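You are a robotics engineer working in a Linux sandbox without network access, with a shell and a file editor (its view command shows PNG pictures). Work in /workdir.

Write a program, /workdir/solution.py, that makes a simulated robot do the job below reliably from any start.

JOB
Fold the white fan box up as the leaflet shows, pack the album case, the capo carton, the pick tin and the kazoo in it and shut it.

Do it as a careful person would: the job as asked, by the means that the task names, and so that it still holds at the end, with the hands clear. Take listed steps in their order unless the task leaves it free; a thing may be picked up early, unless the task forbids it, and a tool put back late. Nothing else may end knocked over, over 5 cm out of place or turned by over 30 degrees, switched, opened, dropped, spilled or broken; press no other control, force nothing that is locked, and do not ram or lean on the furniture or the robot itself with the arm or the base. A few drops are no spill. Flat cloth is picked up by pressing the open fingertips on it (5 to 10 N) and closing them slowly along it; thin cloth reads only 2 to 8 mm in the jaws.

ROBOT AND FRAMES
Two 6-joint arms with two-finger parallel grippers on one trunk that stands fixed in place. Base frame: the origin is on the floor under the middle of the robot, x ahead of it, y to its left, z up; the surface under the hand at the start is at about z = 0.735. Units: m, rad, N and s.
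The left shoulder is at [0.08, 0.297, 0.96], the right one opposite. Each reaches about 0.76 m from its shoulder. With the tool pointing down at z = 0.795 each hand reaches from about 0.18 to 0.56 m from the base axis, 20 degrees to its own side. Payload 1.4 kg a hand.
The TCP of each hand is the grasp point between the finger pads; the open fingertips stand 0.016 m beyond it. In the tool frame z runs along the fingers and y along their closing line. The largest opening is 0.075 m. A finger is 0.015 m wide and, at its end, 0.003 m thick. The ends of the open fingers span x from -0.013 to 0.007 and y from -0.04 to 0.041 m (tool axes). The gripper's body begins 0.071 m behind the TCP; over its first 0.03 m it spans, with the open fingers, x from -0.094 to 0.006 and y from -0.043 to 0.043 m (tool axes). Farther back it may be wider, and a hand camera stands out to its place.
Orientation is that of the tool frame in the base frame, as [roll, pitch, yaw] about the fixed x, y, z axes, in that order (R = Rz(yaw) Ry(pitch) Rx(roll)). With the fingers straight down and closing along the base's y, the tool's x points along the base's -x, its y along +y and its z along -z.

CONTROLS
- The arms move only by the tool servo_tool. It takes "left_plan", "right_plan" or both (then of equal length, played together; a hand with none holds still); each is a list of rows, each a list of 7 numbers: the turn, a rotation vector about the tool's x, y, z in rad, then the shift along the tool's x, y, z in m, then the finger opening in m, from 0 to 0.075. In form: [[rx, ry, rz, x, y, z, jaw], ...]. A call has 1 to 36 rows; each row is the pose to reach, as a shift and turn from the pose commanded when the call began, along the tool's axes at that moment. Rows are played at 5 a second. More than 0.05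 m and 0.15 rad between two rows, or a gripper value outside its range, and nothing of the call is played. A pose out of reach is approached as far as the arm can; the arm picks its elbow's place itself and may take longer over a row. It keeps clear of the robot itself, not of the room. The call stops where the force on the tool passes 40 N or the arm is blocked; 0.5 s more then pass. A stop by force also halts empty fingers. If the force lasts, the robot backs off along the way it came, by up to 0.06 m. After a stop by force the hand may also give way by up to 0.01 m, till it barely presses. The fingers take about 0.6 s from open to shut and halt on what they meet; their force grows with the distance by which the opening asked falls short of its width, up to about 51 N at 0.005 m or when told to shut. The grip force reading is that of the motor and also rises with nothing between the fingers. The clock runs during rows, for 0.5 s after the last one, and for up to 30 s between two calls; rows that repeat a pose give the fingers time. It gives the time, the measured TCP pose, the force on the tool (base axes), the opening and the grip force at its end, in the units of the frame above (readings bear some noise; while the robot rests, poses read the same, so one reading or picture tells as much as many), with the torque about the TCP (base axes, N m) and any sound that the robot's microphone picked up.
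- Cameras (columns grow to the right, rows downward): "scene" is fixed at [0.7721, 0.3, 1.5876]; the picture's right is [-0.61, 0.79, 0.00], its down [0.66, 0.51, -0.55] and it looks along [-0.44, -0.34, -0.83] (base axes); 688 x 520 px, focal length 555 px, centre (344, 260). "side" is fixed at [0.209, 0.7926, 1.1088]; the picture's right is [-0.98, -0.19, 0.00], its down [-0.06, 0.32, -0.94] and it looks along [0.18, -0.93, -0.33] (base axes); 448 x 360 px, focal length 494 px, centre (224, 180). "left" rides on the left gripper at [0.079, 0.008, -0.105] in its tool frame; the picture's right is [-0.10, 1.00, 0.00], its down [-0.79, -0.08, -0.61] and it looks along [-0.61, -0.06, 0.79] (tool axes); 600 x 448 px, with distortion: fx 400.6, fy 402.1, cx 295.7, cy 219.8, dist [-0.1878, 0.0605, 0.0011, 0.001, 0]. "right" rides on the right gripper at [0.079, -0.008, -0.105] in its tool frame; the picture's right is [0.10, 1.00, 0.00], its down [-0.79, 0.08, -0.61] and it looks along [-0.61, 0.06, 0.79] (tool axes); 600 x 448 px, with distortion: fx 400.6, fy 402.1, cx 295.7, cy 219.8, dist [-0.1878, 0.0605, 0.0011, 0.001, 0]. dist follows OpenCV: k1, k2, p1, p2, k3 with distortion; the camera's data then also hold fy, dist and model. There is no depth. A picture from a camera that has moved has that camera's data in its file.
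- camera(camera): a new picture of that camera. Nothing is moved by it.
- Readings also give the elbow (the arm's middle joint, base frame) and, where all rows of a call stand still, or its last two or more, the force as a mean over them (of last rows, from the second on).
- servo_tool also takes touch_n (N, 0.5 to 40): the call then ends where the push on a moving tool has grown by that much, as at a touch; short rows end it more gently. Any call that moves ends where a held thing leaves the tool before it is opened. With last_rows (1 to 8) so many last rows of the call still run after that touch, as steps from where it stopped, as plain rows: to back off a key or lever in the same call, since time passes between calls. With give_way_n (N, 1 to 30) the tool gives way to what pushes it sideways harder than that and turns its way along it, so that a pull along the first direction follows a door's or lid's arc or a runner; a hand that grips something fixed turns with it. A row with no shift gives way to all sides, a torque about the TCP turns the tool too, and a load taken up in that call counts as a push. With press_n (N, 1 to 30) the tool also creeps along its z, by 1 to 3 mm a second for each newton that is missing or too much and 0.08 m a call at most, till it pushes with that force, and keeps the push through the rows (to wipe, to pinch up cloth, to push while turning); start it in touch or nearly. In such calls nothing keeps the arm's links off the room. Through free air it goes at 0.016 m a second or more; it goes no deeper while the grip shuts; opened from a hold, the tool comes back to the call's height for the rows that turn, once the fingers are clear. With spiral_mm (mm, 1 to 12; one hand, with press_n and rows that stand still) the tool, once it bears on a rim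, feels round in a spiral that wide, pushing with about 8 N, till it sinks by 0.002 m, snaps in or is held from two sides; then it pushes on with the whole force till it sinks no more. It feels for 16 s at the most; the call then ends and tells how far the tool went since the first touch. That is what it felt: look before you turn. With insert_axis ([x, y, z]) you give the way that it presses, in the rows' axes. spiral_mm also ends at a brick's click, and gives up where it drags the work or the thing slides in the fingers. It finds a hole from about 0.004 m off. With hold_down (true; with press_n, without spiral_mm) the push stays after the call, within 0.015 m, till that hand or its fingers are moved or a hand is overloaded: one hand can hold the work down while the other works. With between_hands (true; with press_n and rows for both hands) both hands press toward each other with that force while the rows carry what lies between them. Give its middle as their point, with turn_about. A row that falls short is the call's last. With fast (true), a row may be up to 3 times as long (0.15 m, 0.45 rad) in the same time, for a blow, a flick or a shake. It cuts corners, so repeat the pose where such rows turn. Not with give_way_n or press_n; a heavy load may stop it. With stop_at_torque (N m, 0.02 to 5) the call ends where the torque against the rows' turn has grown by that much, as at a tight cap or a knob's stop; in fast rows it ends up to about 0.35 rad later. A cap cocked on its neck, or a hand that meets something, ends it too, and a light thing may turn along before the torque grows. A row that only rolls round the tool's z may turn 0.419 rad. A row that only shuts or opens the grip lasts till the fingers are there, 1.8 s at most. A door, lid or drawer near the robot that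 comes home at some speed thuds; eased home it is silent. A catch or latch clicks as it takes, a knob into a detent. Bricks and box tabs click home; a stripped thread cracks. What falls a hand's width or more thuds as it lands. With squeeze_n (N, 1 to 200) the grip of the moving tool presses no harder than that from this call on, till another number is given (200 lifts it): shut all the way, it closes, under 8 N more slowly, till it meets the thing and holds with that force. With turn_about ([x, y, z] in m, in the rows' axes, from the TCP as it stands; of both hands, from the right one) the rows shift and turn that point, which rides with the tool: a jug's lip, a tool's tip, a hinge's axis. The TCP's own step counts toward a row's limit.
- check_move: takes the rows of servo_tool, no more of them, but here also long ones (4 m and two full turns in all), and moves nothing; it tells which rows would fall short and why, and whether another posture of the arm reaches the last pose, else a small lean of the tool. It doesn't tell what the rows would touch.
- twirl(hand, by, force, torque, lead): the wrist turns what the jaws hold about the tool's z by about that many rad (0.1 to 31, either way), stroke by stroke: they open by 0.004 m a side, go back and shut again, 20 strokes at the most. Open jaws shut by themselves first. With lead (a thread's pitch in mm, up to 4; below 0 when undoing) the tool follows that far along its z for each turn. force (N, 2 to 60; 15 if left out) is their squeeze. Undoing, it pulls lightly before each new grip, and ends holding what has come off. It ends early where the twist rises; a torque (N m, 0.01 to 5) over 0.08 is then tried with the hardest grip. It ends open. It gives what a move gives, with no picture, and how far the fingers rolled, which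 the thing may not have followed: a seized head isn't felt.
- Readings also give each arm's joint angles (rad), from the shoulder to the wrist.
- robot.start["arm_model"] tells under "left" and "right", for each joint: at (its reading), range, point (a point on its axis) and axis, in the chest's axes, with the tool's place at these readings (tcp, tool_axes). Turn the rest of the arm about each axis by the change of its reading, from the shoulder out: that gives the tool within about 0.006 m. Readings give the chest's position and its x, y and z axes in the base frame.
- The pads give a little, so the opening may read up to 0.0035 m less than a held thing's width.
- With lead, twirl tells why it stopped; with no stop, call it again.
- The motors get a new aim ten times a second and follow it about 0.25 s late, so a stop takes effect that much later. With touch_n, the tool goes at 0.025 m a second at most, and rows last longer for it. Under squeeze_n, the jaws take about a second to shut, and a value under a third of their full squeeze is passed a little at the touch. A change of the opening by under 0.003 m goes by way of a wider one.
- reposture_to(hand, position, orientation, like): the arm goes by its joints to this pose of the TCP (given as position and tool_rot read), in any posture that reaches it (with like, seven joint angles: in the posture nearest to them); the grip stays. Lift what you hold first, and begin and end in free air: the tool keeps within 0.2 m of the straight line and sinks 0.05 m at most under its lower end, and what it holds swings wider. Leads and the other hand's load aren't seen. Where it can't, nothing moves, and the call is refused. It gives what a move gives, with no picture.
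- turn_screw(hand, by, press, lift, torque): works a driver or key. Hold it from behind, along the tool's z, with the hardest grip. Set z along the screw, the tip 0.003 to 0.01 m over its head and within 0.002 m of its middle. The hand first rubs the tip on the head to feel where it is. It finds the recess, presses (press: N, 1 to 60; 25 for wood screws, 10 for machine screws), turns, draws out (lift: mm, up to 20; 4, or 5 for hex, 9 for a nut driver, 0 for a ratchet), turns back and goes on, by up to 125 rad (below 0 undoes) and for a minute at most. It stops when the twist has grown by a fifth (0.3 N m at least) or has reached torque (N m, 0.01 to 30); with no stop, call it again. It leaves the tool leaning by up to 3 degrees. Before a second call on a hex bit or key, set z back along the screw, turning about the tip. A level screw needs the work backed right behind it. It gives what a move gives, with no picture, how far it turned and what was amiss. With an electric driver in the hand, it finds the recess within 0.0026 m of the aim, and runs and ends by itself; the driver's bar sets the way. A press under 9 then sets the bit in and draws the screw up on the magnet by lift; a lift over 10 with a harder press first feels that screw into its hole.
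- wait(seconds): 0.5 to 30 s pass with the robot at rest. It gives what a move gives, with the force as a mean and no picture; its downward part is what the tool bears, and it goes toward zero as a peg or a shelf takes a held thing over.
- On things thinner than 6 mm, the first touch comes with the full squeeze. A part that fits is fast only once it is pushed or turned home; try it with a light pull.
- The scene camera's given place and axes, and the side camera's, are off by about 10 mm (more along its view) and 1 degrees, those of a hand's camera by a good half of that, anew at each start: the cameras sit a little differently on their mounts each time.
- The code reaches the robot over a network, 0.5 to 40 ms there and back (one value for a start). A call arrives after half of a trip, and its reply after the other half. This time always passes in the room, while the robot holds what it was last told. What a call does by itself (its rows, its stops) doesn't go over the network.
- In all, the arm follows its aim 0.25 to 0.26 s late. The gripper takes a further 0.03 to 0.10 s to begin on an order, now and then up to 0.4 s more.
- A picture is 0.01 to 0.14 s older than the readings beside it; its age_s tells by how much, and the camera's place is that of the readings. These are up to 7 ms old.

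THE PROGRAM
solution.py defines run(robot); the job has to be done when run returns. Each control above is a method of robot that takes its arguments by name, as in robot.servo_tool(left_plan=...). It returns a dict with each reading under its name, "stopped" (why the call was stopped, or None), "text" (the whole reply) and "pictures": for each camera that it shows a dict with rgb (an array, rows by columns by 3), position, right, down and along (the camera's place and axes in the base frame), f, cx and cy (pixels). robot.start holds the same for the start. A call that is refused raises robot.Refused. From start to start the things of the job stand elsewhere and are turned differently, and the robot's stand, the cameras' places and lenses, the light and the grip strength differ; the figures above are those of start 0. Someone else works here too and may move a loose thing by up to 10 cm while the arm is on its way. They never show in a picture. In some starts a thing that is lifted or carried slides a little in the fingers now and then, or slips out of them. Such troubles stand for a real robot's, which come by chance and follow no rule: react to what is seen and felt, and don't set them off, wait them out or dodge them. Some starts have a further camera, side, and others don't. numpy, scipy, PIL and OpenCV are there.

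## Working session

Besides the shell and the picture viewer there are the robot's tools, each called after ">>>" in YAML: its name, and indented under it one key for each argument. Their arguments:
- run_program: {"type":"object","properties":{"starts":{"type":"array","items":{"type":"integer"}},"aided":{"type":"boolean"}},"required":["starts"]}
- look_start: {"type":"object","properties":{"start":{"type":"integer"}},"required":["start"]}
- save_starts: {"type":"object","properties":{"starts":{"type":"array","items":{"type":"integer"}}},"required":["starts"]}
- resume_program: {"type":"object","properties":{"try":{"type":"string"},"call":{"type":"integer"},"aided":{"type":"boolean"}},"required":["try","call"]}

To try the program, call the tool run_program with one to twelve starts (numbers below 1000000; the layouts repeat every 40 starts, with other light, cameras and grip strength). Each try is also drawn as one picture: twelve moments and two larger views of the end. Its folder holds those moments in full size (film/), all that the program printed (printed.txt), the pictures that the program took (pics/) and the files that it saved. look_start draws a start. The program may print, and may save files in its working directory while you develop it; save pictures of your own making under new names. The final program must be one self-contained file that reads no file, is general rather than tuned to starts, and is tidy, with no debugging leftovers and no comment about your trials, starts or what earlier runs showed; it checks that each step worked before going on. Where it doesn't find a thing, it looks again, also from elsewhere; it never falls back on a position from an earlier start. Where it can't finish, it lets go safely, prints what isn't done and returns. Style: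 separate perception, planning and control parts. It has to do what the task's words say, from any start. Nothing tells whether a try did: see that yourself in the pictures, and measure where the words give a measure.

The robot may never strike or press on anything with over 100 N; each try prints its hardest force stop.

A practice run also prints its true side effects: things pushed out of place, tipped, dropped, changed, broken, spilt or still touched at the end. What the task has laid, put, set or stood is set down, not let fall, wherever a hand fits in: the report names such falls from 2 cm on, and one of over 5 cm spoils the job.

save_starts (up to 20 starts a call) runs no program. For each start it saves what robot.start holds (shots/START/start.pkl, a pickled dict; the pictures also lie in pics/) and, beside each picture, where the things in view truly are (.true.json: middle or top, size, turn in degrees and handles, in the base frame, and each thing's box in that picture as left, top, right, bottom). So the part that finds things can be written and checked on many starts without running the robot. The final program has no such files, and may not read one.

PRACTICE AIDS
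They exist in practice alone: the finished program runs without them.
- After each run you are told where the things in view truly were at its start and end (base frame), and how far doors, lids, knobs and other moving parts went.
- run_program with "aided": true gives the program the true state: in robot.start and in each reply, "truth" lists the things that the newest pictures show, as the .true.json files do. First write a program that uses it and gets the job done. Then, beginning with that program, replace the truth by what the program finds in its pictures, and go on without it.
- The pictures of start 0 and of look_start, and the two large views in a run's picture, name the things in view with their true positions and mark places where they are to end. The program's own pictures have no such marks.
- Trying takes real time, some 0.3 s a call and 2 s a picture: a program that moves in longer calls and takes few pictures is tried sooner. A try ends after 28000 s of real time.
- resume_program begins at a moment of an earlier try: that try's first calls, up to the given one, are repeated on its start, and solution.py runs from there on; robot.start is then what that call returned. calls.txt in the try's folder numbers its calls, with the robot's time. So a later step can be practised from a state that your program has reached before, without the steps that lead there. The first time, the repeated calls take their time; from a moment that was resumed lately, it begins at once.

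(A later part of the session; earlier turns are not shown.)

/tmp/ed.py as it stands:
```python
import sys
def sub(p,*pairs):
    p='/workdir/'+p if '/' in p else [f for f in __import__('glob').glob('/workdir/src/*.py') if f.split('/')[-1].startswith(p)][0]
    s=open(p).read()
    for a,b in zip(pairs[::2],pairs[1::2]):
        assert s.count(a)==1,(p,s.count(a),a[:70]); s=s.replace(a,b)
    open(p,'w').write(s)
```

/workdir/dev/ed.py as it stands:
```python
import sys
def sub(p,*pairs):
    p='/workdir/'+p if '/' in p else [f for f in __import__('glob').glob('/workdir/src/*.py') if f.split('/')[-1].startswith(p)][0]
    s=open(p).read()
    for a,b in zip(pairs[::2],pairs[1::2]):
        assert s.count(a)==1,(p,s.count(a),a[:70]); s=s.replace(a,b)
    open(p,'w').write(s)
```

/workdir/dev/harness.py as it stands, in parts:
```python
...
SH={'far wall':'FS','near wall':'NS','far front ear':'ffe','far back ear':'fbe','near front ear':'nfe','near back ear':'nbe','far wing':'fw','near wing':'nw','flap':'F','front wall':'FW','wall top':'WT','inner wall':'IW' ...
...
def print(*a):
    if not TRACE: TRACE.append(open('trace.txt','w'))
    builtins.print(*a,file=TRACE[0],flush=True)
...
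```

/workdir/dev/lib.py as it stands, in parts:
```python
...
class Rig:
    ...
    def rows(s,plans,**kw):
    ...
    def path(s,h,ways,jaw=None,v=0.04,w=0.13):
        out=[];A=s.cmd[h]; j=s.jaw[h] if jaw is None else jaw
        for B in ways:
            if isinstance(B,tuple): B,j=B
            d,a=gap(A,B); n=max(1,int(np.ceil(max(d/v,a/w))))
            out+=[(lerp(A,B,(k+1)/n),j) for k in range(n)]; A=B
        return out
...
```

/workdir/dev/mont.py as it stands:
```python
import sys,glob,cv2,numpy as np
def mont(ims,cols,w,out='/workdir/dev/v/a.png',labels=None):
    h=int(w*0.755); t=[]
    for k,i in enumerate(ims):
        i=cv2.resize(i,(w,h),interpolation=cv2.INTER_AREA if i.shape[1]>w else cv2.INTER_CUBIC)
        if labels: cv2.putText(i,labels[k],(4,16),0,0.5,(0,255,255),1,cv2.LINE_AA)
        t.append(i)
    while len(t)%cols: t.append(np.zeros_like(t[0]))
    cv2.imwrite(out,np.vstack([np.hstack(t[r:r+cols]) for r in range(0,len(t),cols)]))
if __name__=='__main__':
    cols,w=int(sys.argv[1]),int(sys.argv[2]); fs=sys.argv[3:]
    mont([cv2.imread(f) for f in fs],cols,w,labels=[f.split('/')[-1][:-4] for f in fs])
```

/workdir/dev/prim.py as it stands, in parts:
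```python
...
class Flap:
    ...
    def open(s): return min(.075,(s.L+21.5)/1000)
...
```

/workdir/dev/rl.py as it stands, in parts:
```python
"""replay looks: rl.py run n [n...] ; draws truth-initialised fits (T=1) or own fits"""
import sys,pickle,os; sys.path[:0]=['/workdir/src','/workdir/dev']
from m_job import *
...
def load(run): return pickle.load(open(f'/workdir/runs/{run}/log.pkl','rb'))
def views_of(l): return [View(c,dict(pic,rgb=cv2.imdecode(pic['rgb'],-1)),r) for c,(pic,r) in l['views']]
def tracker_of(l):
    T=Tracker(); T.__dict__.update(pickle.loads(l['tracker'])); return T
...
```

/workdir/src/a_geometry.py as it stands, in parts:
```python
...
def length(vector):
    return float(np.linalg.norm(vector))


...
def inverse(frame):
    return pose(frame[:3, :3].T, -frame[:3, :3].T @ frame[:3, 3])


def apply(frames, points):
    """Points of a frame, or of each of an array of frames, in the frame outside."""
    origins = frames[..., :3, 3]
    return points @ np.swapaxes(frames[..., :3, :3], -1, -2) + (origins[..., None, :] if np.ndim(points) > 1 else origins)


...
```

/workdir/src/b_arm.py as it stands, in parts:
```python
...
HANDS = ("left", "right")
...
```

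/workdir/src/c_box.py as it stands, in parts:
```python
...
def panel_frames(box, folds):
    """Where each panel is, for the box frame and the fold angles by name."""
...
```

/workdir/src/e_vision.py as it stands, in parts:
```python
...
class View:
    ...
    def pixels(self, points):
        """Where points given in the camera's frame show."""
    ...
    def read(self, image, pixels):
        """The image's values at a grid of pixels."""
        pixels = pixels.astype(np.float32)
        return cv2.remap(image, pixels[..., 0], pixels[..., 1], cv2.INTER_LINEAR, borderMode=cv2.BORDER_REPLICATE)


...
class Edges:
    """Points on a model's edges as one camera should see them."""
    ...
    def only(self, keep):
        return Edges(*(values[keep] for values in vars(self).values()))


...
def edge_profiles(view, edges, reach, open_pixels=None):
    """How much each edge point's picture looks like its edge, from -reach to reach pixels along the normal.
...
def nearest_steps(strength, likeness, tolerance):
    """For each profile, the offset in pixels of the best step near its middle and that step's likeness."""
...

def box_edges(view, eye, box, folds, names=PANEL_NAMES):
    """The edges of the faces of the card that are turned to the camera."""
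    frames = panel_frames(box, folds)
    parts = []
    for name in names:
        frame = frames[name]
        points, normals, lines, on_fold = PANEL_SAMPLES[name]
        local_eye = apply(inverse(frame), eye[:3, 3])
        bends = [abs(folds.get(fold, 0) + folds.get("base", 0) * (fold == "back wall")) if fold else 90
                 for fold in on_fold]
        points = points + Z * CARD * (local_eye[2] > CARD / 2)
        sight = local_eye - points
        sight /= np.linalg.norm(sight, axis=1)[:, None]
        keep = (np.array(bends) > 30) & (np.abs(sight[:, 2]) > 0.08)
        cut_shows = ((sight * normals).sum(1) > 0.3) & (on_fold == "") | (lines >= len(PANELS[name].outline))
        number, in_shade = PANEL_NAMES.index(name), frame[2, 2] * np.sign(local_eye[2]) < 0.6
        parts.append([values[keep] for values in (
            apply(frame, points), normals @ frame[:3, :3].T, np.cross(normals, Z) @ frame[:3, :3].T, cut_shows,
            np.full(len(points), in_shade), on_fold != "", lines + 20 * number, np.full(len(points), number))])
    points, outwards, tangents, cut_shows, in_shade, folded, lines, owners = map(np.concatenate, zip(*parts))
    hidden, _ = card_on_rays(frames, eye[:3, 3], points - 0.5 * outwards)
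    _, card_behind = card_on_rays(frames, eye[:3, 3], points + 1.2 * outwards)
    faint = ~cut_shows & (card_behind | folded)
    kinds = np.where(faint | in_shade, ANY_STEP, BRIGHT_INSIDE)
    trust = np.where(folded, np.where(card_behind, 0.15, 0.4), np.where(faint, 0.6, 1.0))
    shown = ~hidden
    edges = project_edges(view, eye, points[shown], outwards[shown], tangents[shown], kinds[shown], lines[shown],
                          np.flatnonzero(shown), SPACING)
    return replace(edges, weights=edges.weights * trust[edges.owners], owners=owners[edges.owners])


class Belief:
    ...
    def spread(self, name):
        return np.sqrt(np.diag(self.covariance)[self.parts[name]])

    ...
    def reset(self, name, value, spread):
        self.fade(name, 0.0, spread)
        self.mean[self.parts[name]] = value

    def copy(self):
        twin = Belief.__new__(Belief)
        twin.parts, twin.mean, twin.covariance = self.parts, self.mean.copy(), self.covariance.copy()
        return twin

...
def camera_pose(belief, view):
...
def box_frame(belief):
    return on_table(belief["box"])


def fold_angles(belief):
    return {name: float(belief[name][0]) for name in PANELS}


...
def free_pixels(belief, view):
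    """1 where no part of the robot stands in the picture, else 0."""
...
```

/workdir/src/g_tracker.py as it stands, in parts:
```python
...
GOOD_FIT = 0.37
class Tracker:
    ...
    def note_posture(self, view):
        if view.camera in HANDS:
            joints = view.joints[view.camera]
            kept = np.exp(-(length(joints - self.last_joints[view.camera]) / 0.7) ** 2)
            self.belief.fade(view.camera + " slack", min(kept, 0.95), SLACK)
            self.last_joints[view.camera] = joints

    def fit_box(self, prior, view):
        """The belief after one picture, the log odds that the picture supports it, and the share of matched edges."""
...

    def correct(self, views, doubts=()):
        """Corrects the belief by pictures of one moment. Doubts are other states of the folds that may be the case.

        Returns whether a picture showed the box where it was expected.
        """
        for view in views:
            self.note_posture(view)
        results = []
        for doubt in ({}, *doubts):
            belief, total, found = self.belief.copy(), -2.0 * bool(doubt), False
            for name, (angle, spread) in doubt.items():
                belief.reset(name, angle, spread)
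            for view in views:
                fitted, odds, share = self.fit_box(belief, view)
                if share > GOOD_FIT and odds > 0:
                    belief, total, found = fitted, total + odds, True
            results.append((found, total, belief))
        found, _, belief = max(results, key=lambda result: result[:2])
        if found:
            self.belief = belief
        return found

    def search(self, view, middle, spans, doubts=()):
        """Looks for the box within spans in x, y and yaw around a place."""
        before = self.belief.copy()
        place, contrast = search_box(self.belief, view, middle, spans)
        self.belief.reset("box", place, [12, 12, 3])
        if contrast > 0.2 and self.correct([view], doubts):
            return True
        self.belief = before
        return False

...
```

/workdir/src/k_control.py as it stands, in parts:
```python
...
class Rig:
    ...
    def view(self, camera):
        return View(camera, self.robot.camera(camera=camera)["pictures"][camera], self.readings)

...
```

```bash
cd /workdir; python dev/lc.py 085_start0 311 328; echo; python dev/lc.py 085_start0 344 360
```

```text
311 shut_lid:230 t861  L tip[-24.  81. 117.] aim[-25.  79. 117.] F[ 0.  0. -0.] w1.9 g0 R tip[  10. -288.  139.] aim[  11. -288.  139.] F[-1.  3. -0.] w2.2 g0 | [403. -99.   8.] e [-3.  2.  1.]  
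312 shut_lid:230 t863  L tip[  5.  76. 112.] aim[  6.  75. 114.] F[ 0. -0.  0.] w1.9 g0 | [403. -99.   8.] e [-3.  2.  1.]  
315 shut_lid:234 t866  L tip[-26. 121.   1.] aim[ 6. 77. 60.] F[0. 1. 3.] w1.6 g0 R tip[   9. -285.   77.] aim[  11. -284.   79.] F[ 1. -0.  0.] w2.2 g0 | [403. -99.   8.] e [-3.  2.  1.]  
316 shut_lid:235 t873  L tip[-27. 118.   2.] aim[ 6. 77. 60.] F[-1.  2.  0.] w1.6 g0 R tip[  6. -43.  94.] aim[ 11. -37. 105.] F[ 2. -2.  2.] w2.2 g0 | [398. -65.   9.] e [  2. -32.   0.] fbe=90 BW=90 L=11 
317 shut_lid:236 t875  L tip[  4. 114.  85.] aim[  6. 112.  88.] F[-1.  2.  0.] w1.9 g0 | [391.  36.   6.] e [   9. -134.    3.] fbe=86 nbe=86 BW=51 L=6 
318 shut_lid:237 t876  R tip[  2. -35.  81.] aim[ 11. -29.  96.] F[ 1. -2.  1.] w2.2 g0 | [391.  54.   5.] e [   9. -152.    4.] BW=47 
319 shut_lid:239 t878  L tip[ 6. 80. 90.] aim[ 6. 88. 88.] F[-2.  1. -0.] w1.9 g0 R tip[ -3. -33.  78.] aim[ 11. -29.  96.] F[-0.  0.  1.] w2.2 g0 | [391.  59.   4.] e [   9. -156.    5.]  
320 shut_lid:239 t879  L tip[ 7. 58. 96.] aim[ 6. 80. 88.] F[-1.  1. -1.] w1.9 g0 R tip[ -6. -26.  78.] aim[ 11. -29.  96.] F[ 1. -1.  0.] w2.2 g0 | [391.  64.   3.] e [   9. -162.    6.]  
321 shut_lid:239 t881  L tip[ 7. 46. 96.] aim[ 6. 72. 88.] F[-1.  1. -1.] w1.9 g0 R tip[ -7. -25.  77.] aim[ 11. -29.  96.] F[ 0. -1.  0.] w2.2 g0 | [392.  66.   3.] e [   8. -164.    6.]  
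322 shut_lid:242 t882  L tip[ 9. 40. 92.] aim[ 6. 71. 80.] F[ 1. -1.  0.] w1.9 g0 R tip[-13. -22.  68.] aim[ 11. -25.  89.] F[0. 0. 1.] w2.2 g0 | [393.  78.   1.] e [   7. -176.    8.] BW=43 
323 shut_lid:242 t883  L tip[10. 38. 88.] aim[ 6. 71. 72.] F[ 0. -1.  0.] w1.9 g0 R tip[-11. -21.  65.] aim[ 11. -22.  83.] F[ 0. -4.  4.] w2.2 g0 | [393.  81.   1.] e [   7. -178.    8.]  
324 shut_lid:242 t885  L tip[10. 38. 84.] aim[ 6. 71. 68.] F[0. 0. 1.] w1.9 g0 R tip[-15. -23.  50.] aim[ 11. -19.  76.] F[-1. -5.  4.] w2.4 g0 | [387.  94.   2.] e [  13. -192.    7.] fbe=84 nbe=84 BW=36 
325 shut_lid:242 t886  R tip[-21. -25.  34.] aim[ 11. -17.  69.] F[-1. -3.  3.] w2.4 g1 | [382. 105.   2.] e [  18. -202.    7.] BW=32 L=3 
326 shut_lid:243 t888  L tip[  3. 196. 129.] aim[  6. 194. 130.] F[ 0. -0. -0.] w1.9 g0 R tip[-16. -25.  35.] aim[ 11. -17.  65.] F[-1. -2.  1.] w2.2 g0 | [383. 106.   3.] e [  17. -204.    6.]  
327 shut_lid:244 t893  R tip[-23. -44.  12.] aim[ 11. -16.  56.] F[-1. -4.  2.] w2.4 g1 | [381. 111.   2.] e [  19. -208.    7.]  
328 shut_lid:245 t895  R tip[ 11. -18. 166.] aim[ 11. -16. 166.] F[ 0.  0. -1.] w2.2 g0 | [382. 112.   3.] e [  18. -210.    6.]  

346 shut_lid:234 t926  L tip[-1. 79. 56.] aim[ 6. 77. 60.] F[-1.  2. 13.] w0.8 g0 R tip[   8. -265.  104.] aim[  11. -265.  106.] F[ 0. -0.  1.] w2.4 g0 | [382. 113.   2.] e [-6.  2.  2.]  
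347 shut_lid:235 t933  L tip[-2. 77. 56.] aim[ 6. 77. 60.] F[ 0.  2. 11.] w0.8 g0 R tip[  7. -38.  98.] aim[ 11. -37. 105.] F[-3. -1.  3.] w2.4 g1 | [382. 113.   2.] e [-6.  2.  2.] fbe=90 BW=90 L=48 
348 shut_lid:236 t936  L tip[  4. 112.  87.] aim[  6. 112.  89.] F[-1. -0. -1.] w1.6 g0 | [382. 113.   2.] e [-6.  2.  2.] nbe=90 
349 shut_lid:237 t937  L tip[  5. 112.  88.] aim[  6. 112.  89.] F[ 1. -0. -1.] w1.6 g0 R tip[  7. -32.  86.] aim[ 11. -29.  96.] F[-1. -1.  3.] w2.2 g0 | [382. 113.   2.] e [-6.  2.  2.] L=61 
350 shut_lid:239 t938  L tip[ 5. 87. 86.] aim[ 6. 88. 89.] F[-1.  3. -1.] w1.4 g0 R tip[  7. -31.  87.] aim[ 11. -29.  96.] F[ 0. -2.  4.] w2.4 g0 | [382. 113.   2.] e [-6.  2.  2.] F=73 
351 shut_lid:239 t940  L tip[ 4. 78. 84.] aim[ 6. 80. 89.] F[-1.  3. -1.] w1.1 g0 | [382. 113.   2.] e [-6.  2.  2.] F=85 
352 shut_lid:239 t941  L tip[ 4. 70. 83.] aim[ 6. 72. 89.] F[-1.  4. -4.] w1.1 g0 | [382. 113.   2.] e [-6.  2.  2.] F=96 L=58 
353 shut_lid:242 t942  L tip[ 4. 67. 78.] aim[ 6. 71. 81.] F[ 1.  3. -3.] w1.1 g0 R tip[  6. -31.  86.] aim[ 11. -25.  89.] F[-1. -8. 10.] w2.4 g0 | [382. 113.   2.] e [-6.  2.  2.] F=102 
354 shut_lid:242 t944  L tip[ 3. 66. 71.] aim[ 6. 71. 73.] F[ 1.  5. -2.] w1.1 g0 R tip[  6. -26.  76.] aim[ 11. -22.  83.] F[-2. -7. 10.] w2.4 g0 | [383. 114.   2.] e [-7.  1.  2.] F=111 L=72 
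355 shut_lid:242 t945  L tip[ 2. 69. 65.] aim[ 6. 71. 69.] F[ 1.  4. -1.] w0.8 g0 R tip[  6. -25.  71.] aim[ 11. -19.  76.] F[-1. -6. 13.] w2.2 g0 | [383. 114.   2.] e [-7.  1.  2.] F=108 L=76 
356 shut_lid:242 t946  L tip[ 1. 71. 64.] aim[ 6. 71. 69.] F[ 0.  5. -4.] w0.8 g0 R tip[  6. -24.  67.] aim[ 11. -17.  69.] F[ -2. -10.  18.] w1.9 g0 | [383. 114.   2.] e [-7.  1.  2.] F=105 L=79 
357 shut_lid:243 t949  L tip[  4. 195. 131.] aim[  6. 194. 131.] F[-1. -0. -1.] w1.6 g0 R tip[  7. -24.  57.] aim[ 11. -17.  65.] F[-1. -3.  8.] w2.2 g0 | [383. 114.   2.] e [-7.  1.  2.] F=88 L=92 
358 shut_lid:244 t953  R tip[  5. -25.  53.] aim[ 11. -16.  56.] F[-2. -5. 20.] w1.6 g0 | [383. 114.   3.] e [-7.  1.  0.]  
359 shut_lid:245 t955  R tip[ 11. -15. 165.] aim[ 11. -16. 166.] F[-1. -1. -1.] w2.4 g0 | [383. 114.   3.] e [-7.  1.  0.] BW=88 
```

```bash
cd /workdir; cat > dev/t_stat.py <<'E'
import sys; sys.path[:0]=['/workdir/dev']
from rl import *
import e_vision as V, inspect
src=inspect.getsource(V.box_edges).replace("owners=owners[edges.owners])","owners=owners[edges.owners]), (cut_shows*1+2*card_behind+4*folded+8*in_shade)[edges.owners], edges.weights").replace('def box_edges','def be2')
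exec(src,V.__dict__)
out=[]
for run in sys.argv[2:]:
    for l in load(run)['looks']:
        if l['n']<30 or l['truth'][0] is None: continue
        T=tracker_of(l); f=T.folds
        if np.abs(T.belief['box']-l['truth'][0])[:2].max()>9: T.belief.reset('box',l['truth'][0]+[-3,2,1],[4,4,1.5])
        for k,a in l['truth'][1].items(): T.belief.reset(k,a,1.5 if abs(a)>3 else .3)
        for v in views_of(l):
            T.note_posture(v); b,odds,share=T.fit_box(T.belief,v)
            out.append(dict(run=run,n=l['n'],cam=v.camera,b=b,share=share))
pickle.dump(out,open(sys.argv[1],'wb'))
E
(OMP_NUM_THREADS=1 python dev/t_stat.py /tmp/s1.pkl 063_start0 064_start2 080_start0 &  OMP_NUM_THREADS=1 python dev/t_stat.py /tmp/s2.pkl 063_start1 085_start0 084_start0 077_start0 083_start0; wait)
cat > dev/t_stat2.py <<'E'
import sys; sys.path[:0]=['/workdir/dev']
from rl import *
import e_vision as V, inspect
src=inspect.getsource(V.box_edges).replace("owners=owners[edges.owners])","owners=owners[edges.owners]), (cut_shows*1+2*card_behind+4*folded+8*in_shade)[edges.owners], edges.weights").replace('def box_edges','def be2')
exec(src,V.__dict__)
D=pickle.load(open('/tmp/s1.pkl','rb'))+pickle.load(open('/tmp/s2.pkl','rb')); logs={}; rows=[]
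for d in D:
    if d['run'] not in logs: logs[d['run']]={l['n']:l for l in load(d['run'])['looks']}
    v=[v for v in views_of(logs[d['run']][d['n']]) if v.camera==d['cam']]
    if not v: continue
    v=v[0]; b=d['b']; free=free_pixels(b,v); e,cat,w=V.be2(v,camera_pose(b,v),box_frame(b),fold_angles(b))
    if len(e)<12: continue
    k=v.read(free,e.pixels[None])[0]>.99; e,cat,w=e.only(k),cat[k],w[k]
    if len(e)<12: continue
    sc=np.linalg.norm(e.gains,axis=1); noise=np.maximum(1,np.hypot(.5,.35*sc)); ms=[]
    for sh in (0,-7,7):
        e2=replace(e,pixels=e.pixels+(sh*np.maximum(sc,1))[:,None]*e.normals); o,kk=nearest_steps(*edge_profiles(v,e2,8,free),1.0); ms.append(kk/(1+(o/noise)**2)**2)
    rows.append(np.c_[cat,w,ms[0],(ms[1]+ms[2])/2,np.full(len(w),v.camera in HANDS),sc])
R=np.vstack(rows)
for h in (0,1):
  for c in range(16):
    r=R[(R[:,0]==c)&(R[:,4]==h)]
    if r[:,1].sum()>30: print('hand' if h else 'scene',' '.join(n for i,n in enumerate(('cut','behind','folded','shade')) if c>>i&1).ljust(22),'w %5.0f  p1 %.2f p0 %.2f'%(r[:,1].sum(),np.average(r[:,2],weights=r[:,1]),np.average(r[:,3],weights=r[:,1])))
E
python dev/t_stat2.py
```

```text
scene                        w   981  p1 0.78 p0 0.02
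scene cut                    w   346  p1 0.80 p0 0.02
scene behind                 w    70  p1 0.46 p0 0.06
scene cut behind             w   106  p1 0.42 p0 0.04
scene folded                 w   354  p1 0.30 p0 0.14
scene behind folded          w   288  p1 0.30 p0 0.10
scene shade                  w    83  p1 0.43 p0 0.05
scene cut shade              w    84  p1 0.69 p0 0.06
scene behind shade           w   368  p1 0.35 p0 0.06
scene cut behind shade       w  1110  p1 0.66 p0 0.06
scene folded shade           w   868  p1 0.41 p0 0.09
scene behind folded shade    w   342  p1 0.34 p0 0.06
hand                        w  3121  p1 0.76 p0 0.01
hand cut                    w   432  p1 0.84 p0 0.01
hand behind                 w   402  p1 0.62 p0 0.02
hand cut behind             w  1406  p1 0.78 p0 0.02
hand folded                 w  1862  p1 0.19 p0 0.05
hand behind folded          w   651  p1 0.17 p0 0.06
hand shade                  w  1869  p1 0.62 p0 0.04
hand cut shade              w   612  p1 0.61 p0 0.03
hand behind shade           w  2012  p1 0.51 p0 0.04
hand cut behind shade       w  2356  p1 0.73 p0 0.06
hand folded shade           w  3113  p1 0.25 p0 0.04
hand behind folded shade    w   700  p1 0.33 p0 0.07
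```

```bash
cd /workdir; PYTHONPATH=dev python - <<'E'
from ed import sub
sub('e_','''    owners: np.ndarray     # the part that each belongs to
''','''    owners: np.ndarray     # the part that each belongs to
    chances: np.ndarray    # how likely each is to show
''','''    return Edges(points, pixels, normals, gains, kinds, weights, owners).only(keep)''','''    return Edges(points, pixels, normals, gains, kinds, weights, owners, np.full(len(points), 0.75)).only(keep)''',
'''    return replace(edges, weights=edges.weights * trust[edges.owners], owners=owners[edges.owners])''',
'''    chances = np.where(folded, 0.25, np.where(kinds == ANY_STEP, 0.58, 0.76))
    kept = edges.owners
    return replace(edges, weights=edges.weights * trust[kept], owners=owners[kept], chances=chances[kept])''',
'''def unmasked(''','''def card_pixels(belief, view):
    """1 where the box should show in the picture, else 0."""
    to_camera = inverse(camera_pose(belief, view))
    mask = np.zeros((view.height, view.width), np.uint8)
    for name, frame in panel_frames(box_frame(belief), fold_angles(belief)).items():
        local = apply(to_camera @ frame, PANEL_SAMPLES[name][0][PANEL_SAMPLES[name][2] < len(PANELS[name].outline)] + CARD / 2 * Z)
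        local = local[local[:, 2] > 20]
        if len(local) > 2:
            cv2.fillPoly(mask, [np.clip(view.pixels(local), -3000, 3000).round().astype(np.int32)], 1)
    return mask


def colour_odds(beliefs, view):
    """For each belief, the log odds that the colours inside its outline of the box are those of the card.

    The colours of the card and of what lies around it are taken from where the beliefs agree.
    """
    masks, free = np.array([card_pixels(belief, view) for belief in beliefs]), free_pixels(beliefs[0], view) > 0.5
    scale = view.focal[0] / length(camera_pose(beliefs[0], view)[:3, 3] - box_frame(beliefs[0])[:3, 3])
    margin, ring = (np.ones((size, size)) for size in (3 + 2 * int(2 * scale), 3 + 2 * int(25 * scale)))
    card = cv2.erode(masks.min(0), margin) > 0
    around = cv2.dilate(masks.max(0), ring) > cv2.dilate(masks.max(0), margin)
    colour = np.log(cv2.GaussianBlur(view.rgb.astype(np.float32), (0, 0), 1.0) + 8)
    bins = (np.clip(6 * (colour[..., 1] - 2), 0, 23).astype(int), np.clip(25 * (colour[..., 0] - colour[..., 2]) + 10, 0, 39).astype(int))
    counts = [cv2.GaussianBlur(np.bincount((40 * bins[0] + bins[1])[where & free], minlength=960).reshape(24, 40)
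                               / (1.0 + (where & free).sum()), (0, 0), 0.7) for where in (card, around)]
    odds = np.clip(np.log((counts[0] + 1e-3) / (counts[1] + 1e-3)), -2, 1)[bins] * free
    return (masks * odds).sum((1, 2)) / (200 * scale ** 2)


def unmasked(''')
sub('g_','''        odds = 2 * edges.weights @ (matched - np.where(edges.kinds == ANY_STEP, 0.2, 0.35))''','''        odds = 2 * edges.weights @ (matched - 0.42 * edges.chances)''',
'edges.weights @ matched / (edges.weights.sum() + 3)','edges.weights @ matched / (edges.weights @ edges.chances + 2)')
E
cat > dev/t_mode.py <<'E'
import sys; sys.path[:0]=['/workdir/dev']
from rl import *
rng=np.random.default_rng(0); out=[]; G=[];B=[]
for run in sys.argv[2:]:
    for l in load(run)['looks']:
        if l['n']<30 or l['truth'][0] is None: continue
        T=tracker_of(l); f=T.folds; tf=l['truth'][1]; vs=views_of(l)
        if np.abs(T.belief['box']-l['truth'][0])[:2].max()>9: T.belief.reset('box',l['truth'][0]+[-3,2,1],[4,4,1.5])
        for k,a in tf.items():
            if abs(f[k]-a)>2*T.belief.spread(k)[0]+2: T.belief.reset(k,a+rng.normal()*3,4)
        for v in vs:
            T.note_posture(v); b,odds,share=T.fit_box(T.belief,v); G.append((share,odds,v.camera in HANDS))
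            p=T.belief.copy(); a=rng.uniform(0,6.3); p['box'][:]+=[*(rng.uniform(25,100)*np.array([np.cos(a),np.sin(a)])),rng.normal()*4]
            b,odds,share=T.fit_box(p,v); B.append((share,odds,length((b['box']-l['truth'][0])[:2])))
        names={n for d in l['doubts'] for n in d}
        if not names: continue
        name=list(l['doubts'][0])[0]
        if name not in tf: continue
        hyp=[tf[name]+rng.normal()*4]+[a for a in tf[name]+np.array([-80,-50,-26,26]) if -5<a<115]
        res=[]
        for a in hyp:
            b=T.belief.copy(); b.reset(name,max(a,0),6); tot=0
            for v in vs:
                b2,odds,share=T.fit_box(b,v)
                if odds>0: b=b2; tot+=odds
            res.append((b,tot))
        col=sum(colour_odds([r[0] for r in res],v) for v in vs)
        ok=np.array([abs(r[0][name][0]-tf[name])<10 for r in res]); e=np.array([r[1] for r in res])
        if ok.any() and not ok.all(): out.append((run,l['n'],'+'.join(v.camera for v in vs),name,e,col,ok))
pickle.dump((out,G,B),open(sys.argv[1],'wb'))
E
(OMP_NUM_THREADS=1 python dev/t_mode.py /tmp/s1.pkl 063_start0 064_start2 080_start0 064_start0 &  OMP_NUM_THREADS=1 python dev/t_mode.py /tmp/s2.pkl 063_start1 085_start0 084_start0 077_start0 083_start0 064_start1; wait)
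cat > dev/t_mode2.py <<'E'
import pickle,numpy as np
np.set_printoptions(precision=2,suppress=True,linewidth=200)
D=[pickle.load(open(f'/tmp/s{i}.pkl','rb')) for i in (1,2)]; out,G,B=[sum((d[i] for d in D),[]) for i in range(3)]; G,B=np.array(G),np.array(B)
for h in (0,1): print('good',(G[:,2]==h).sum(),np.percentile(G[G[:,2]==h,:2],[0,2,5,20,50],axis=0).T)
B=B[B[:,2]>12]; print('bad',len(B),B[np.argsort(-B[:,0])[:12]].T)
for k in (0,.5,1,2):
    m=np.array([(e+k*c)[ok].max()-(e+k*c)[~ok].max() for *_,e,c,ok in out]); print(k,len(m),'wrong',(m<0).sum(),'<2',(m<2).sum(),'<5',(m<5).sum())
for r,n,cam,name,e,c,ok in out:
    a,b=e[ok].max()-e[~ok].max(),(e+c)[ok].max()-(e+c)[~ok].max()
    if min(a,b)<2: print(r,n,cam,name,'%.1f %.1f'%(a,b))
E
python dev/t_mode2.py
```

```text
good 75 [[ 0.73  0.75  0.77  0.81  0.97]
 [10.46 11.31 14.62 25.07 32.01]]
good 387 [[  0.     0.37   0.59   0.78   0.92]
 [-15.09  -0.28   4.25  15.    24.  ]]
bad 452 [[ 0.54  0.45  0.42  0.41  0.4   0.4   0.4   0.4   0.39  0.39  0.39  0.39]
 [ 2.67  1.83  0.28  1.04 -2.25 -4.31  0.41 -4.73 -0.96 -3.17 -0.99 -0.85]
 [23.2  97.22 21.07 26.21 25.74 27.86 58.42 34.04 42.11 83.85 21.49 29.09]]
0 113 wrong 6 <2 10 <5 20
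0.5 113 wrong 4 <2 6 <5 10
1 113 wrong 5 <2 5 <5 9
2 113 wrong 4 <2 5 <5 9
063_start0 79 right near wall -1.4 -0.4
080_start0 141 right+left near front ear -6.2 -7.5
063_start1 98 right+left near back ear 0.9 -0.3
063_start1 167 scene+left+right front wall -3.6 27.1
063_start1 185 scene+left+right front wall -17.6 -4.1
085_start0 236 right near wing 1.5 21.3
084_start0 222 right near wing 0.0 2.0
083_start0 228 left+right front wall -0.3 5.7
083_start0 231 scene+left+right front wall 1.8 -9.4
064_start1 85 right far wall -0.8 6.3
```

```bash
cd /workdir; PYTHONPATH=dev python - <<'E'
from ed import sub
sub('g_','GOOD_FIT = 0.37','GOOD_FIT = 0.5','GOOD_FIT * edges.weights.sum()','GOOD_FIT * edges.weights @ edges.chances',
'''            results.append((found, total, belief))
        found, _, belief = max(results, key=lambda result: result[:2])
        if found:
            self.belief = belief
        return found
''','''            if found:
                results.append((belief, total))
        if results:
            beliefs, totals = zip(*results)
            if len(results) > 1:
                totals = totals + 0.7 * sum(colour_odds(beliefs, view) for view in views)
            self.belief = beliefs[np.argmax(totals)]
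        return bool(results)
''')
E
grep -n "\[1[0-4][0-9]\]" runs/080_start0/trace.txt;  python dev/rl.py 085_start0 272;python dev/rl.py 080_start0 $(python -c "
import pickle,sys; sys.path[:0]=['src','dev']
print(*[l['n'] for l in pickle.load(open('runs/080_start0/log.pkl','rb'))['looks'] if l['doubts'] and l['n']<145][:3])")
```

```text
3: [103] l box [ 405 -168   -2] e[-4.1  1.4  0.6] FS=72/71 fbe=84/84 NS=72/70 nbe=83/83
5: [119] l+r box [ 415 -149   11] e[-5.6  2.3  1.6] FS=78/78 ffe=31/79
6: [130] l+r box [ 413 -147   11] e[-5.6  2.8  1.3] ffe=79/80
9: [141] r+l box [ 416 -148   11] e[-4.   2.6  0.7] nfe=81/82
272 True [-4.5  0.2  0.7] ffe=86/90 fw=112/90
119 True [-4.6  2.6  1.6] ffe=56/79
130 True [-5.6  2.8  1.3] 
141 True [-4.   2.6  0.7] 
```

View /workdir/dev/v/a.png

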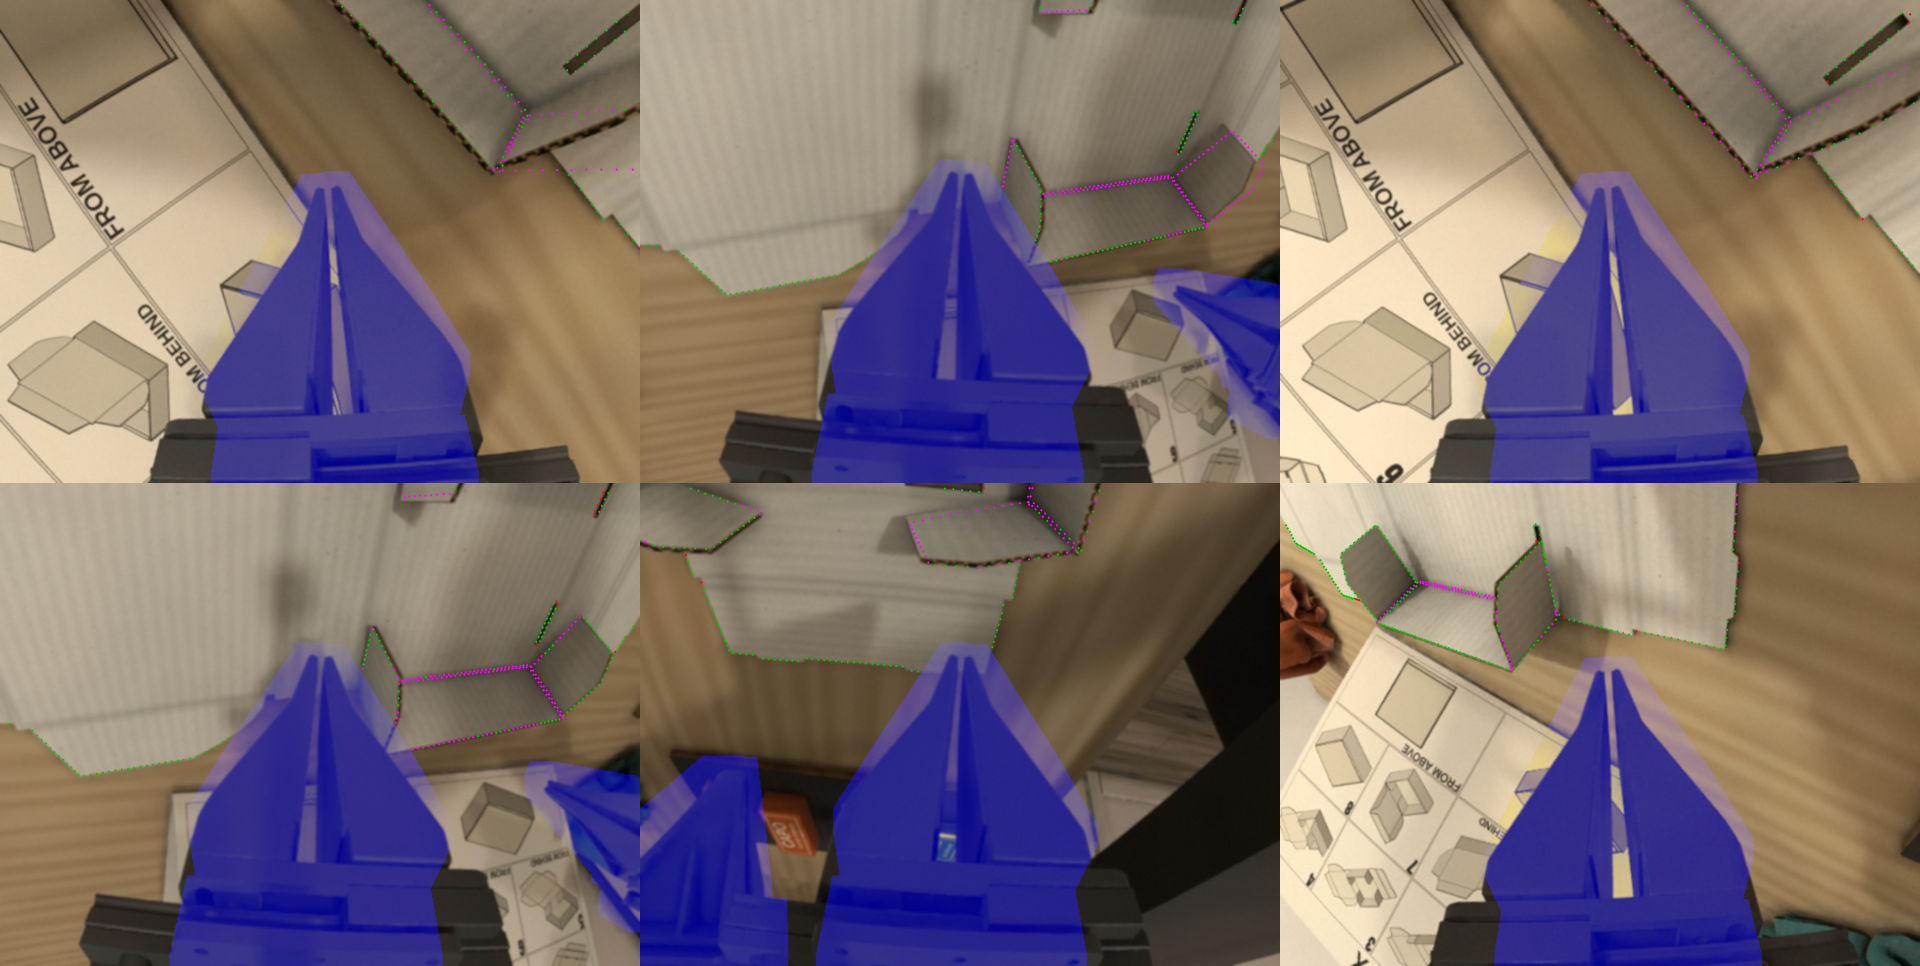

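```bash
cd /workdir; PYTHONPATH=dev python - <<'E'
from ed import sub
s=open('src/g_tracker.py').read()
a=s.index('    def correct(self'); b=s.index('    def search(self')
s=s[:a]+'''    def best_fit(self, prior, views, doubts):
        """The belief after pictures, for the state of the folds that they support most; None if they support none."""
        results = []
        for doubt in ({}, *doubts):
            belief, supports = prior.copy(), []
            for name, (angle, spread) in doubt.items():
                belief.reset(name, angle, spread)
            for view in views:
                fitted, odds, share = self.fit_box(belief, view)
                if share > GOOD_FIT and odds > 0:
                    belief, supports = fitted, supports + [odds]
            if supports:
                results.append((belief, sum(supports) - 2.0 * bool(doubt)))
        if len(results) < 2:
            return results[0][0] if results else None
        beliefs, totals = zip(*results)
        return beliefs[np.argmax(totals + 0.7 * sum(colour_odds(beliefs, view) for view in views))]

    def correct(self, views, doubts=()):
        """Corrects the belief by pictures of one moment. Doubts are other states of the folds that may be the case.

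        Returns whether a picture showed the box near where it was expected.
        """
        for view in views:
            self.note_posture(view)
        prior = self.belief.copy()
        fitted = self.best_fit(prior, views, doubts)
        if fitted is not None and length((fitted["box"] - prior["box"]) / prior.spread("box")) > 2:
            prior.reset("box", fitted["box"], prior.spread("box"))
            fitted = self.best_fit(prior, views, doubts) or fitted
        self.belief = fitted or self.belief
        return fitted is not None

'''+s[b:]
open('src/g_tracker.py','w').write(s)
E
python dev/rl.py 080_start0 119; python dev/rl.py 084_start0 222 226 232 262;  python dev/rl.py 083_start0 201 204 228 231;  python dev/rl.py 085_start0 272 277 294 305
```

```text
119 True [-4.6  2.6  1.6] ffe=56/79
222 False [-5.1 -8.9 -6.2] ffe=86/90 nw=12/3
226 True [-2.4  1.2  0.5] ffe=84/90 IW=94/98
232 False [-3.1 -1.7  0.1] ffe=82/90
262 True [-1.5 -0.2  1.1] ffe=83/90
201 True [-4.3  0.7  1. ] nbe=83/66 WT=55/37 IW=57/73
204 True [-2.8  1.   0.8] nbe=82/66 WT=53/37 IW=60/73
228 False [ -8.6 -23.3   0.3] FS=87/80 NS=88/80 nbe=82/66 FW=91/58 WT=76/6 BW=-0/-10 T=0/22
231 False [ -8.6 -23.3   0.3] FS=87/80 NS=88/80 nbe=82/66 FW=91/58 WT=76/6 BW=-0/-10 T=0/22
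272 True [-4.5  0.2  0.7] ffe=86/90 fw=112/90
277 True [-4.2 -0.5 -0.2] ffe=86/90
294 False [-4.3  0.6  1.3] ffe=86/90 fw=86/92
305 True [-2.9 -0.3  0.8] nfe=85/90
```

View /workdir/dev/v/a.png

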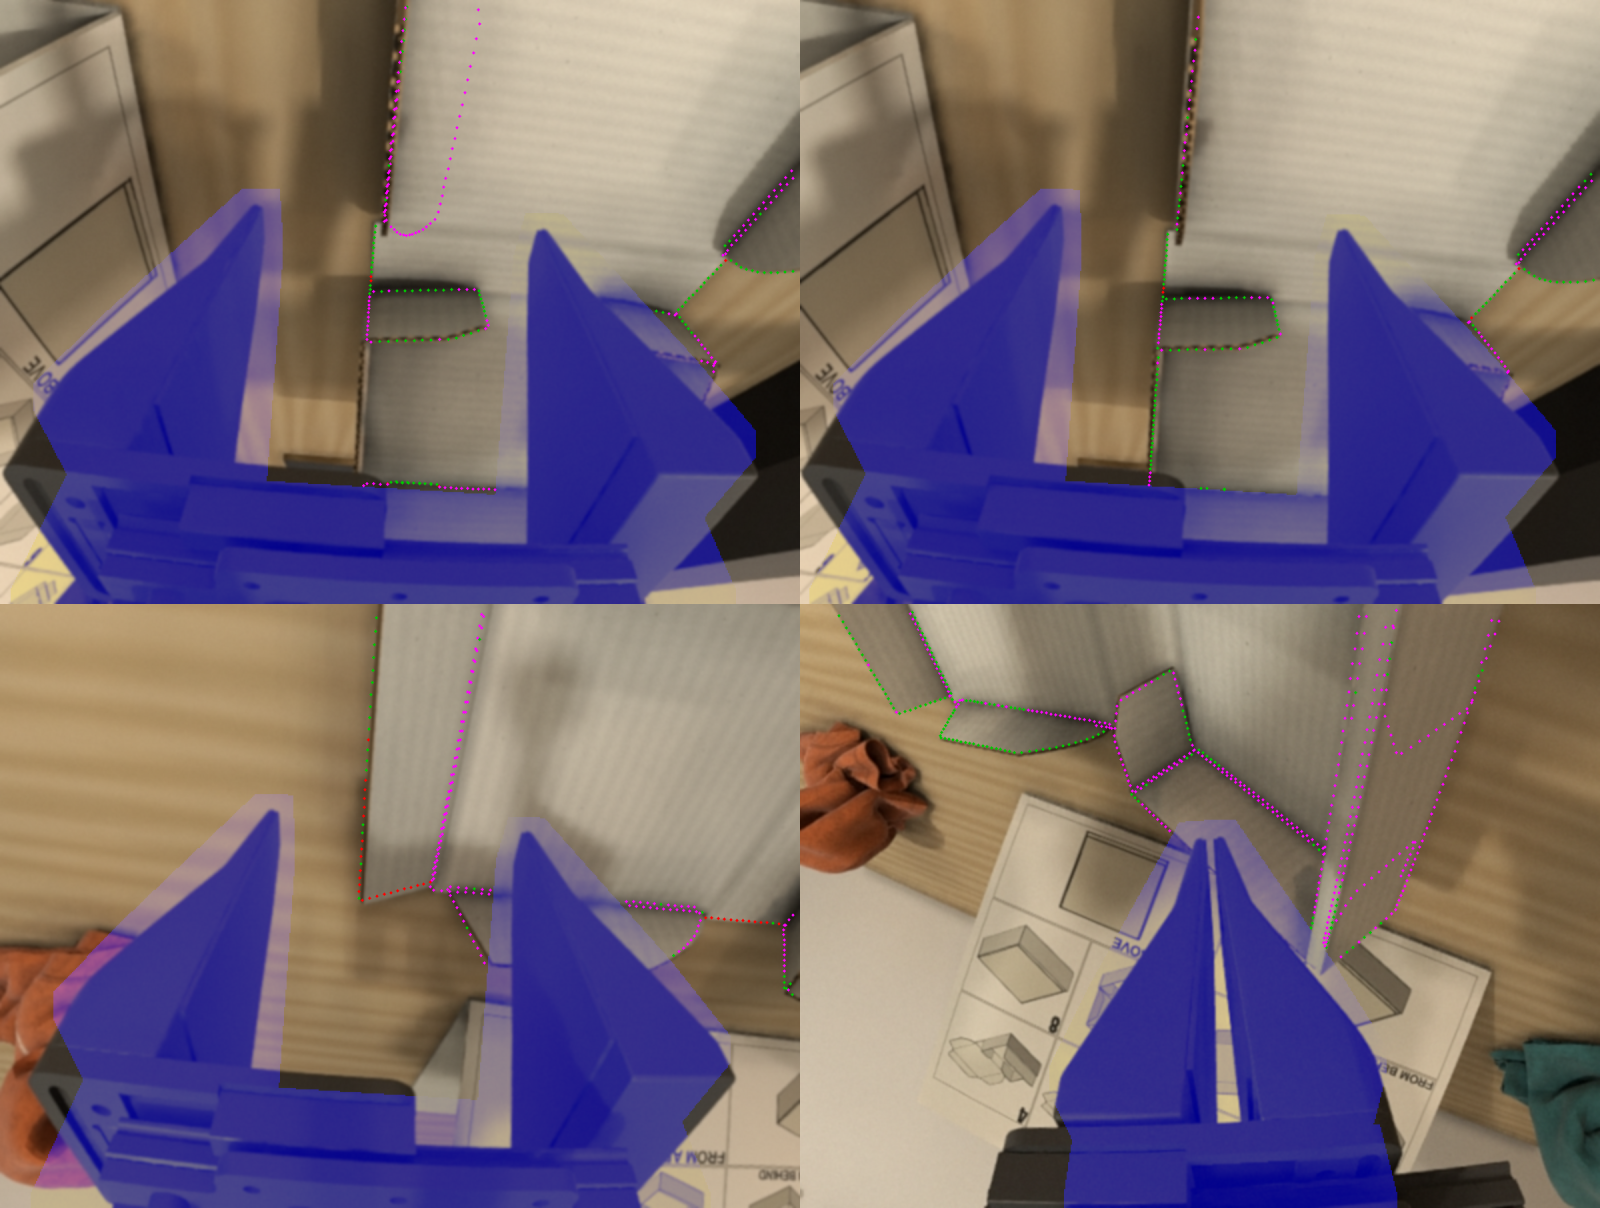

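```bash
cd /workdir; PYTHONPATH=dev python - <<'E'
from ed import sub
sub('e_','''        keep = (np.array(bends) > 30) & (np.abs(sight[:, 2]) > 0.08)
        cut_shows = ((sight * normals).sum(1) > 0.3) & (on_fold == "") | (lines >= len(PANELS[name].outline))
        number, in_shade = PANEL_NAMES.index(name), frame[2, 2] * np.sign(local_eye[2]) < 0.6
''','''        edge_on, cut_shows = np.abs(sight[:, 2]) < 0.08, ((sight * normals).sum(1) > 0.3) & (on_fold == "")
        keep = (np.array(bends) > 30) & (cut_shows | ~edge_on)
        cut_shows |= lines >= len(PANELS[name].outline)
        number, in_shade = PANEL_NAMES.index(name), edge_on | (frame[2, 2] * np.sign(local_eye[2]) < 0.6)
''','''            np.full(len(points), in_shade), on_fold''','''            in_shade, on_fold''')
s=open('src/g_tracker.py').read()
a=s.index('    def best_fit(self'); b=s.index('    def search(self')
s=s[:a]+'''    def best_fit(self, prior, views, states):
        """The belief after pictures, for the state of the folds that they support most; None if they support none.

        The first state is the likeliest.
        """
        results = []
        for number, state in enumerate(states):
            belief, supports = prior.copy(), []
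            for name, (angle, spread) in state.items():
                belief.reset(name, angle, spread)
            for view in views:
                fitted, odds, share = self.fit_box(belief, view)
                if share > GOOD_FIT and odds > 0:
                    belief, supports = fitted, supports + [odds]
            if supports:
                results.append((belief, sum(supports) - 2.0 * (number > 0)))
        if len(results) < 2:
            return results[0][0] if results else None
        beliefs, totals = zip(*results)
        return beliefs[np.argmax(totals + 0.7 * sum(colour_odds(beliefs, view) for view in views))]

    def correct(self, views, doubts=()):
        """Corrects the belief by pictures of one moment. Doubts are other states of the folds that may be the case.

        Returns whether a picture showed the box near where it was expected.
        """
        for view in views:
            self.note_posture(view)
        prior = self.belief
        expected = {name: (prior[name][0], prior.spread(name)[0]) for doubt in doubts for name in doubt}
        states = [{**expected, **doubt} for doubt in ({}, *doubts)]
        fitted = self.best_fit(prior, views, states) or self.best_fit(prior, views, states[:1])
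        if fitted is None:
            return False
        if doubts:
            # With the box in its place, the states are compared on equal terms.
            placed = fitted.copy()
            placed.covariance += 0.03 * prior.covariance
            fitted = self.best_fit(placed, views, states) or fitted
        self.belief = fitted
        return True

'''+s[b:]
open('src/g_tracker.py','w').write(s)
E
cat > dev/t_all.py <<'E'
import sys; sys.path[:0]=['/workdir/dev']
from rl import *
n=0
for run in sys.argv[1:]:
    for l in load(run)['looks']:
        if l['n']<30 or l['truth'][0] is None: continue
        T=tracker_of(l); f0=T.folds; ok=T.correct(views_of(l),l['doubts']); f=T.folds; tf=l['truth'][1]; n+=1
        names={k for d in l['doubts'] for k in d}
        bad=[k for k in names if k in tf and abs(f[k]-tf[k])>9]
        if not ok or bad: print(run,l['n'],'+'.join(v[0][:2] for v in l['views']),'' if ok else 'LOST',T.belief['box']-l['truth'][0],*[f'{SH[k]}={f[k]:.0f}/{tf[k]:.0f}' for k in tf if abs(f[k]-tf[k])>9])
print(n)
E
(OMP_NUM_THREADS=1 python dev/t_all.py 063_start2 064_start2 080_start0 064_start0 079_start0 078_start0 >/tmp/a &  OMP_NUM_THREADS=1 python dev/t_all.py 085_start0 084_start0 077_start0 083_start0 064_start1; wait; cat /tmp/a)
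```

```text
085_start0 294 ri LOST [-4.3  0.6  1.3]
085_start0 330 sc+ri LOST [  18.1 -209.5    6.1] F=87/66 BW=89/32 L=92/5
085_start0 332 sc+ri LOST [  18.1 -209.5    6.1] F=87/66 BW=89/32 L=92/5
085_start0 337 sc LOST [ 271. -135.  -34.] F=87/66 BW=89/41 L=92/5
085_start0 338 si  [-116.5 -583.3  -85.6] F=87/66 BW=89/41 L=92/5
084_start0 222 ri LOST [-5.1 -8.9 -6.2]
077_start0 174 sc+le+ri LOST [  8.9 -28.9  -3.9] FS=69/87 ffe=80/89 nbe=82/68 FW=46/88 WT=2/49 IW=2/100 T=0/13
077_start0 177 sc+le+ri LOST [  8.9 -28.9  -3.9] FS=69/87 ffe=80/89 nbe=82/68 FW=46/88 WT=2/49 IW=2/100 T=0/13
077_start0 224 sc+le+ri LOST [-122.5 -295.6 -101.1] FS=80/90 NS=87/77 ffe=86/132 WT=76/37 IW=102/66
077_start0 227 sc+le+ri LOST [-122.5 -295.6 -101.1] FS=80/90 NS=87/77 ffe=86/132 WT=76/37 IW=102/66
077_start0 254 le LOST [-1.3  1.3  0.9] ffe=88/78 FW=92/52 WT=83/37 IW=97/66
083_start0 201 le+ri LOST [ -6.6 -17.5   2.2] nbe=83/66 FW=91/50 WT=76/37 IW=102/73
083_start0 204 sc+le+ri  [-2.9  1.   0.8] nbe=82/66 WT=56/37 IW=57/73
083_start0 228 le+ri LOST [ -8.6 -23.3   0.3] nbe=82/66 FW=91/58 WT=76/6 BW=-0/-10 T=0/22
083_start0 231 sc+le+ri LOST [ -8.6 -23.3   0.3] nbe=82/66 FW=91/58 WT=76/6 BW=-0/-10 T=0/22
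083_start0 236 sc  [-2.2 -0.7  0.6] nbe=86/66 WT=47/22 IW=55/78
105
063_start2 31 ri LOST [ 42.2 -17.6 -54.2]
063_start2 33 sc+ri LOST [ 42.2 -17.6 -54.2]
063_start2 37 si LOST [-63.8  20.4 -89.2]
063_start2 43 le LOST [-63.8  23.4 -89.2]
080_start0 194 le+ri  [-3.6  2.9  1.2] WT=58/69 IW=17/5
080_start0 214 le+ri  [-3.6  3.3  1. ] FW=43/52
078_start0 184 le+ri LOST [-14.1  46.2   3. ] FS=87/69 NS=88/77 ffe=88/78 FW=91/12 IW=102/1
078_start0 187 sc+le+ri LOST [-14.1  46.2   3. ] FS=87/69 NS=88/77 ffe=88/78 FW=91/12 IW=102/1
078_start0 192 sc  [-1.7  1.7  1.3] FW=90/12 IW=102/1
078_start0 211 le+ri LOST [-13.5  52.3   0.3] FS=87/69 NS=88/77 ffe=88/78 FW=91/12 IW=102/1
078_start0 214 sc+le+ri LOST [-13.5  52.3   0.3] FS=87/69 NS=88/77 ffe=88/78 FW=91/12 IW=102/1
078_start0 219 sc  [-0.7  1.4  0.5] FW=54/12 WT=56/83
81
```

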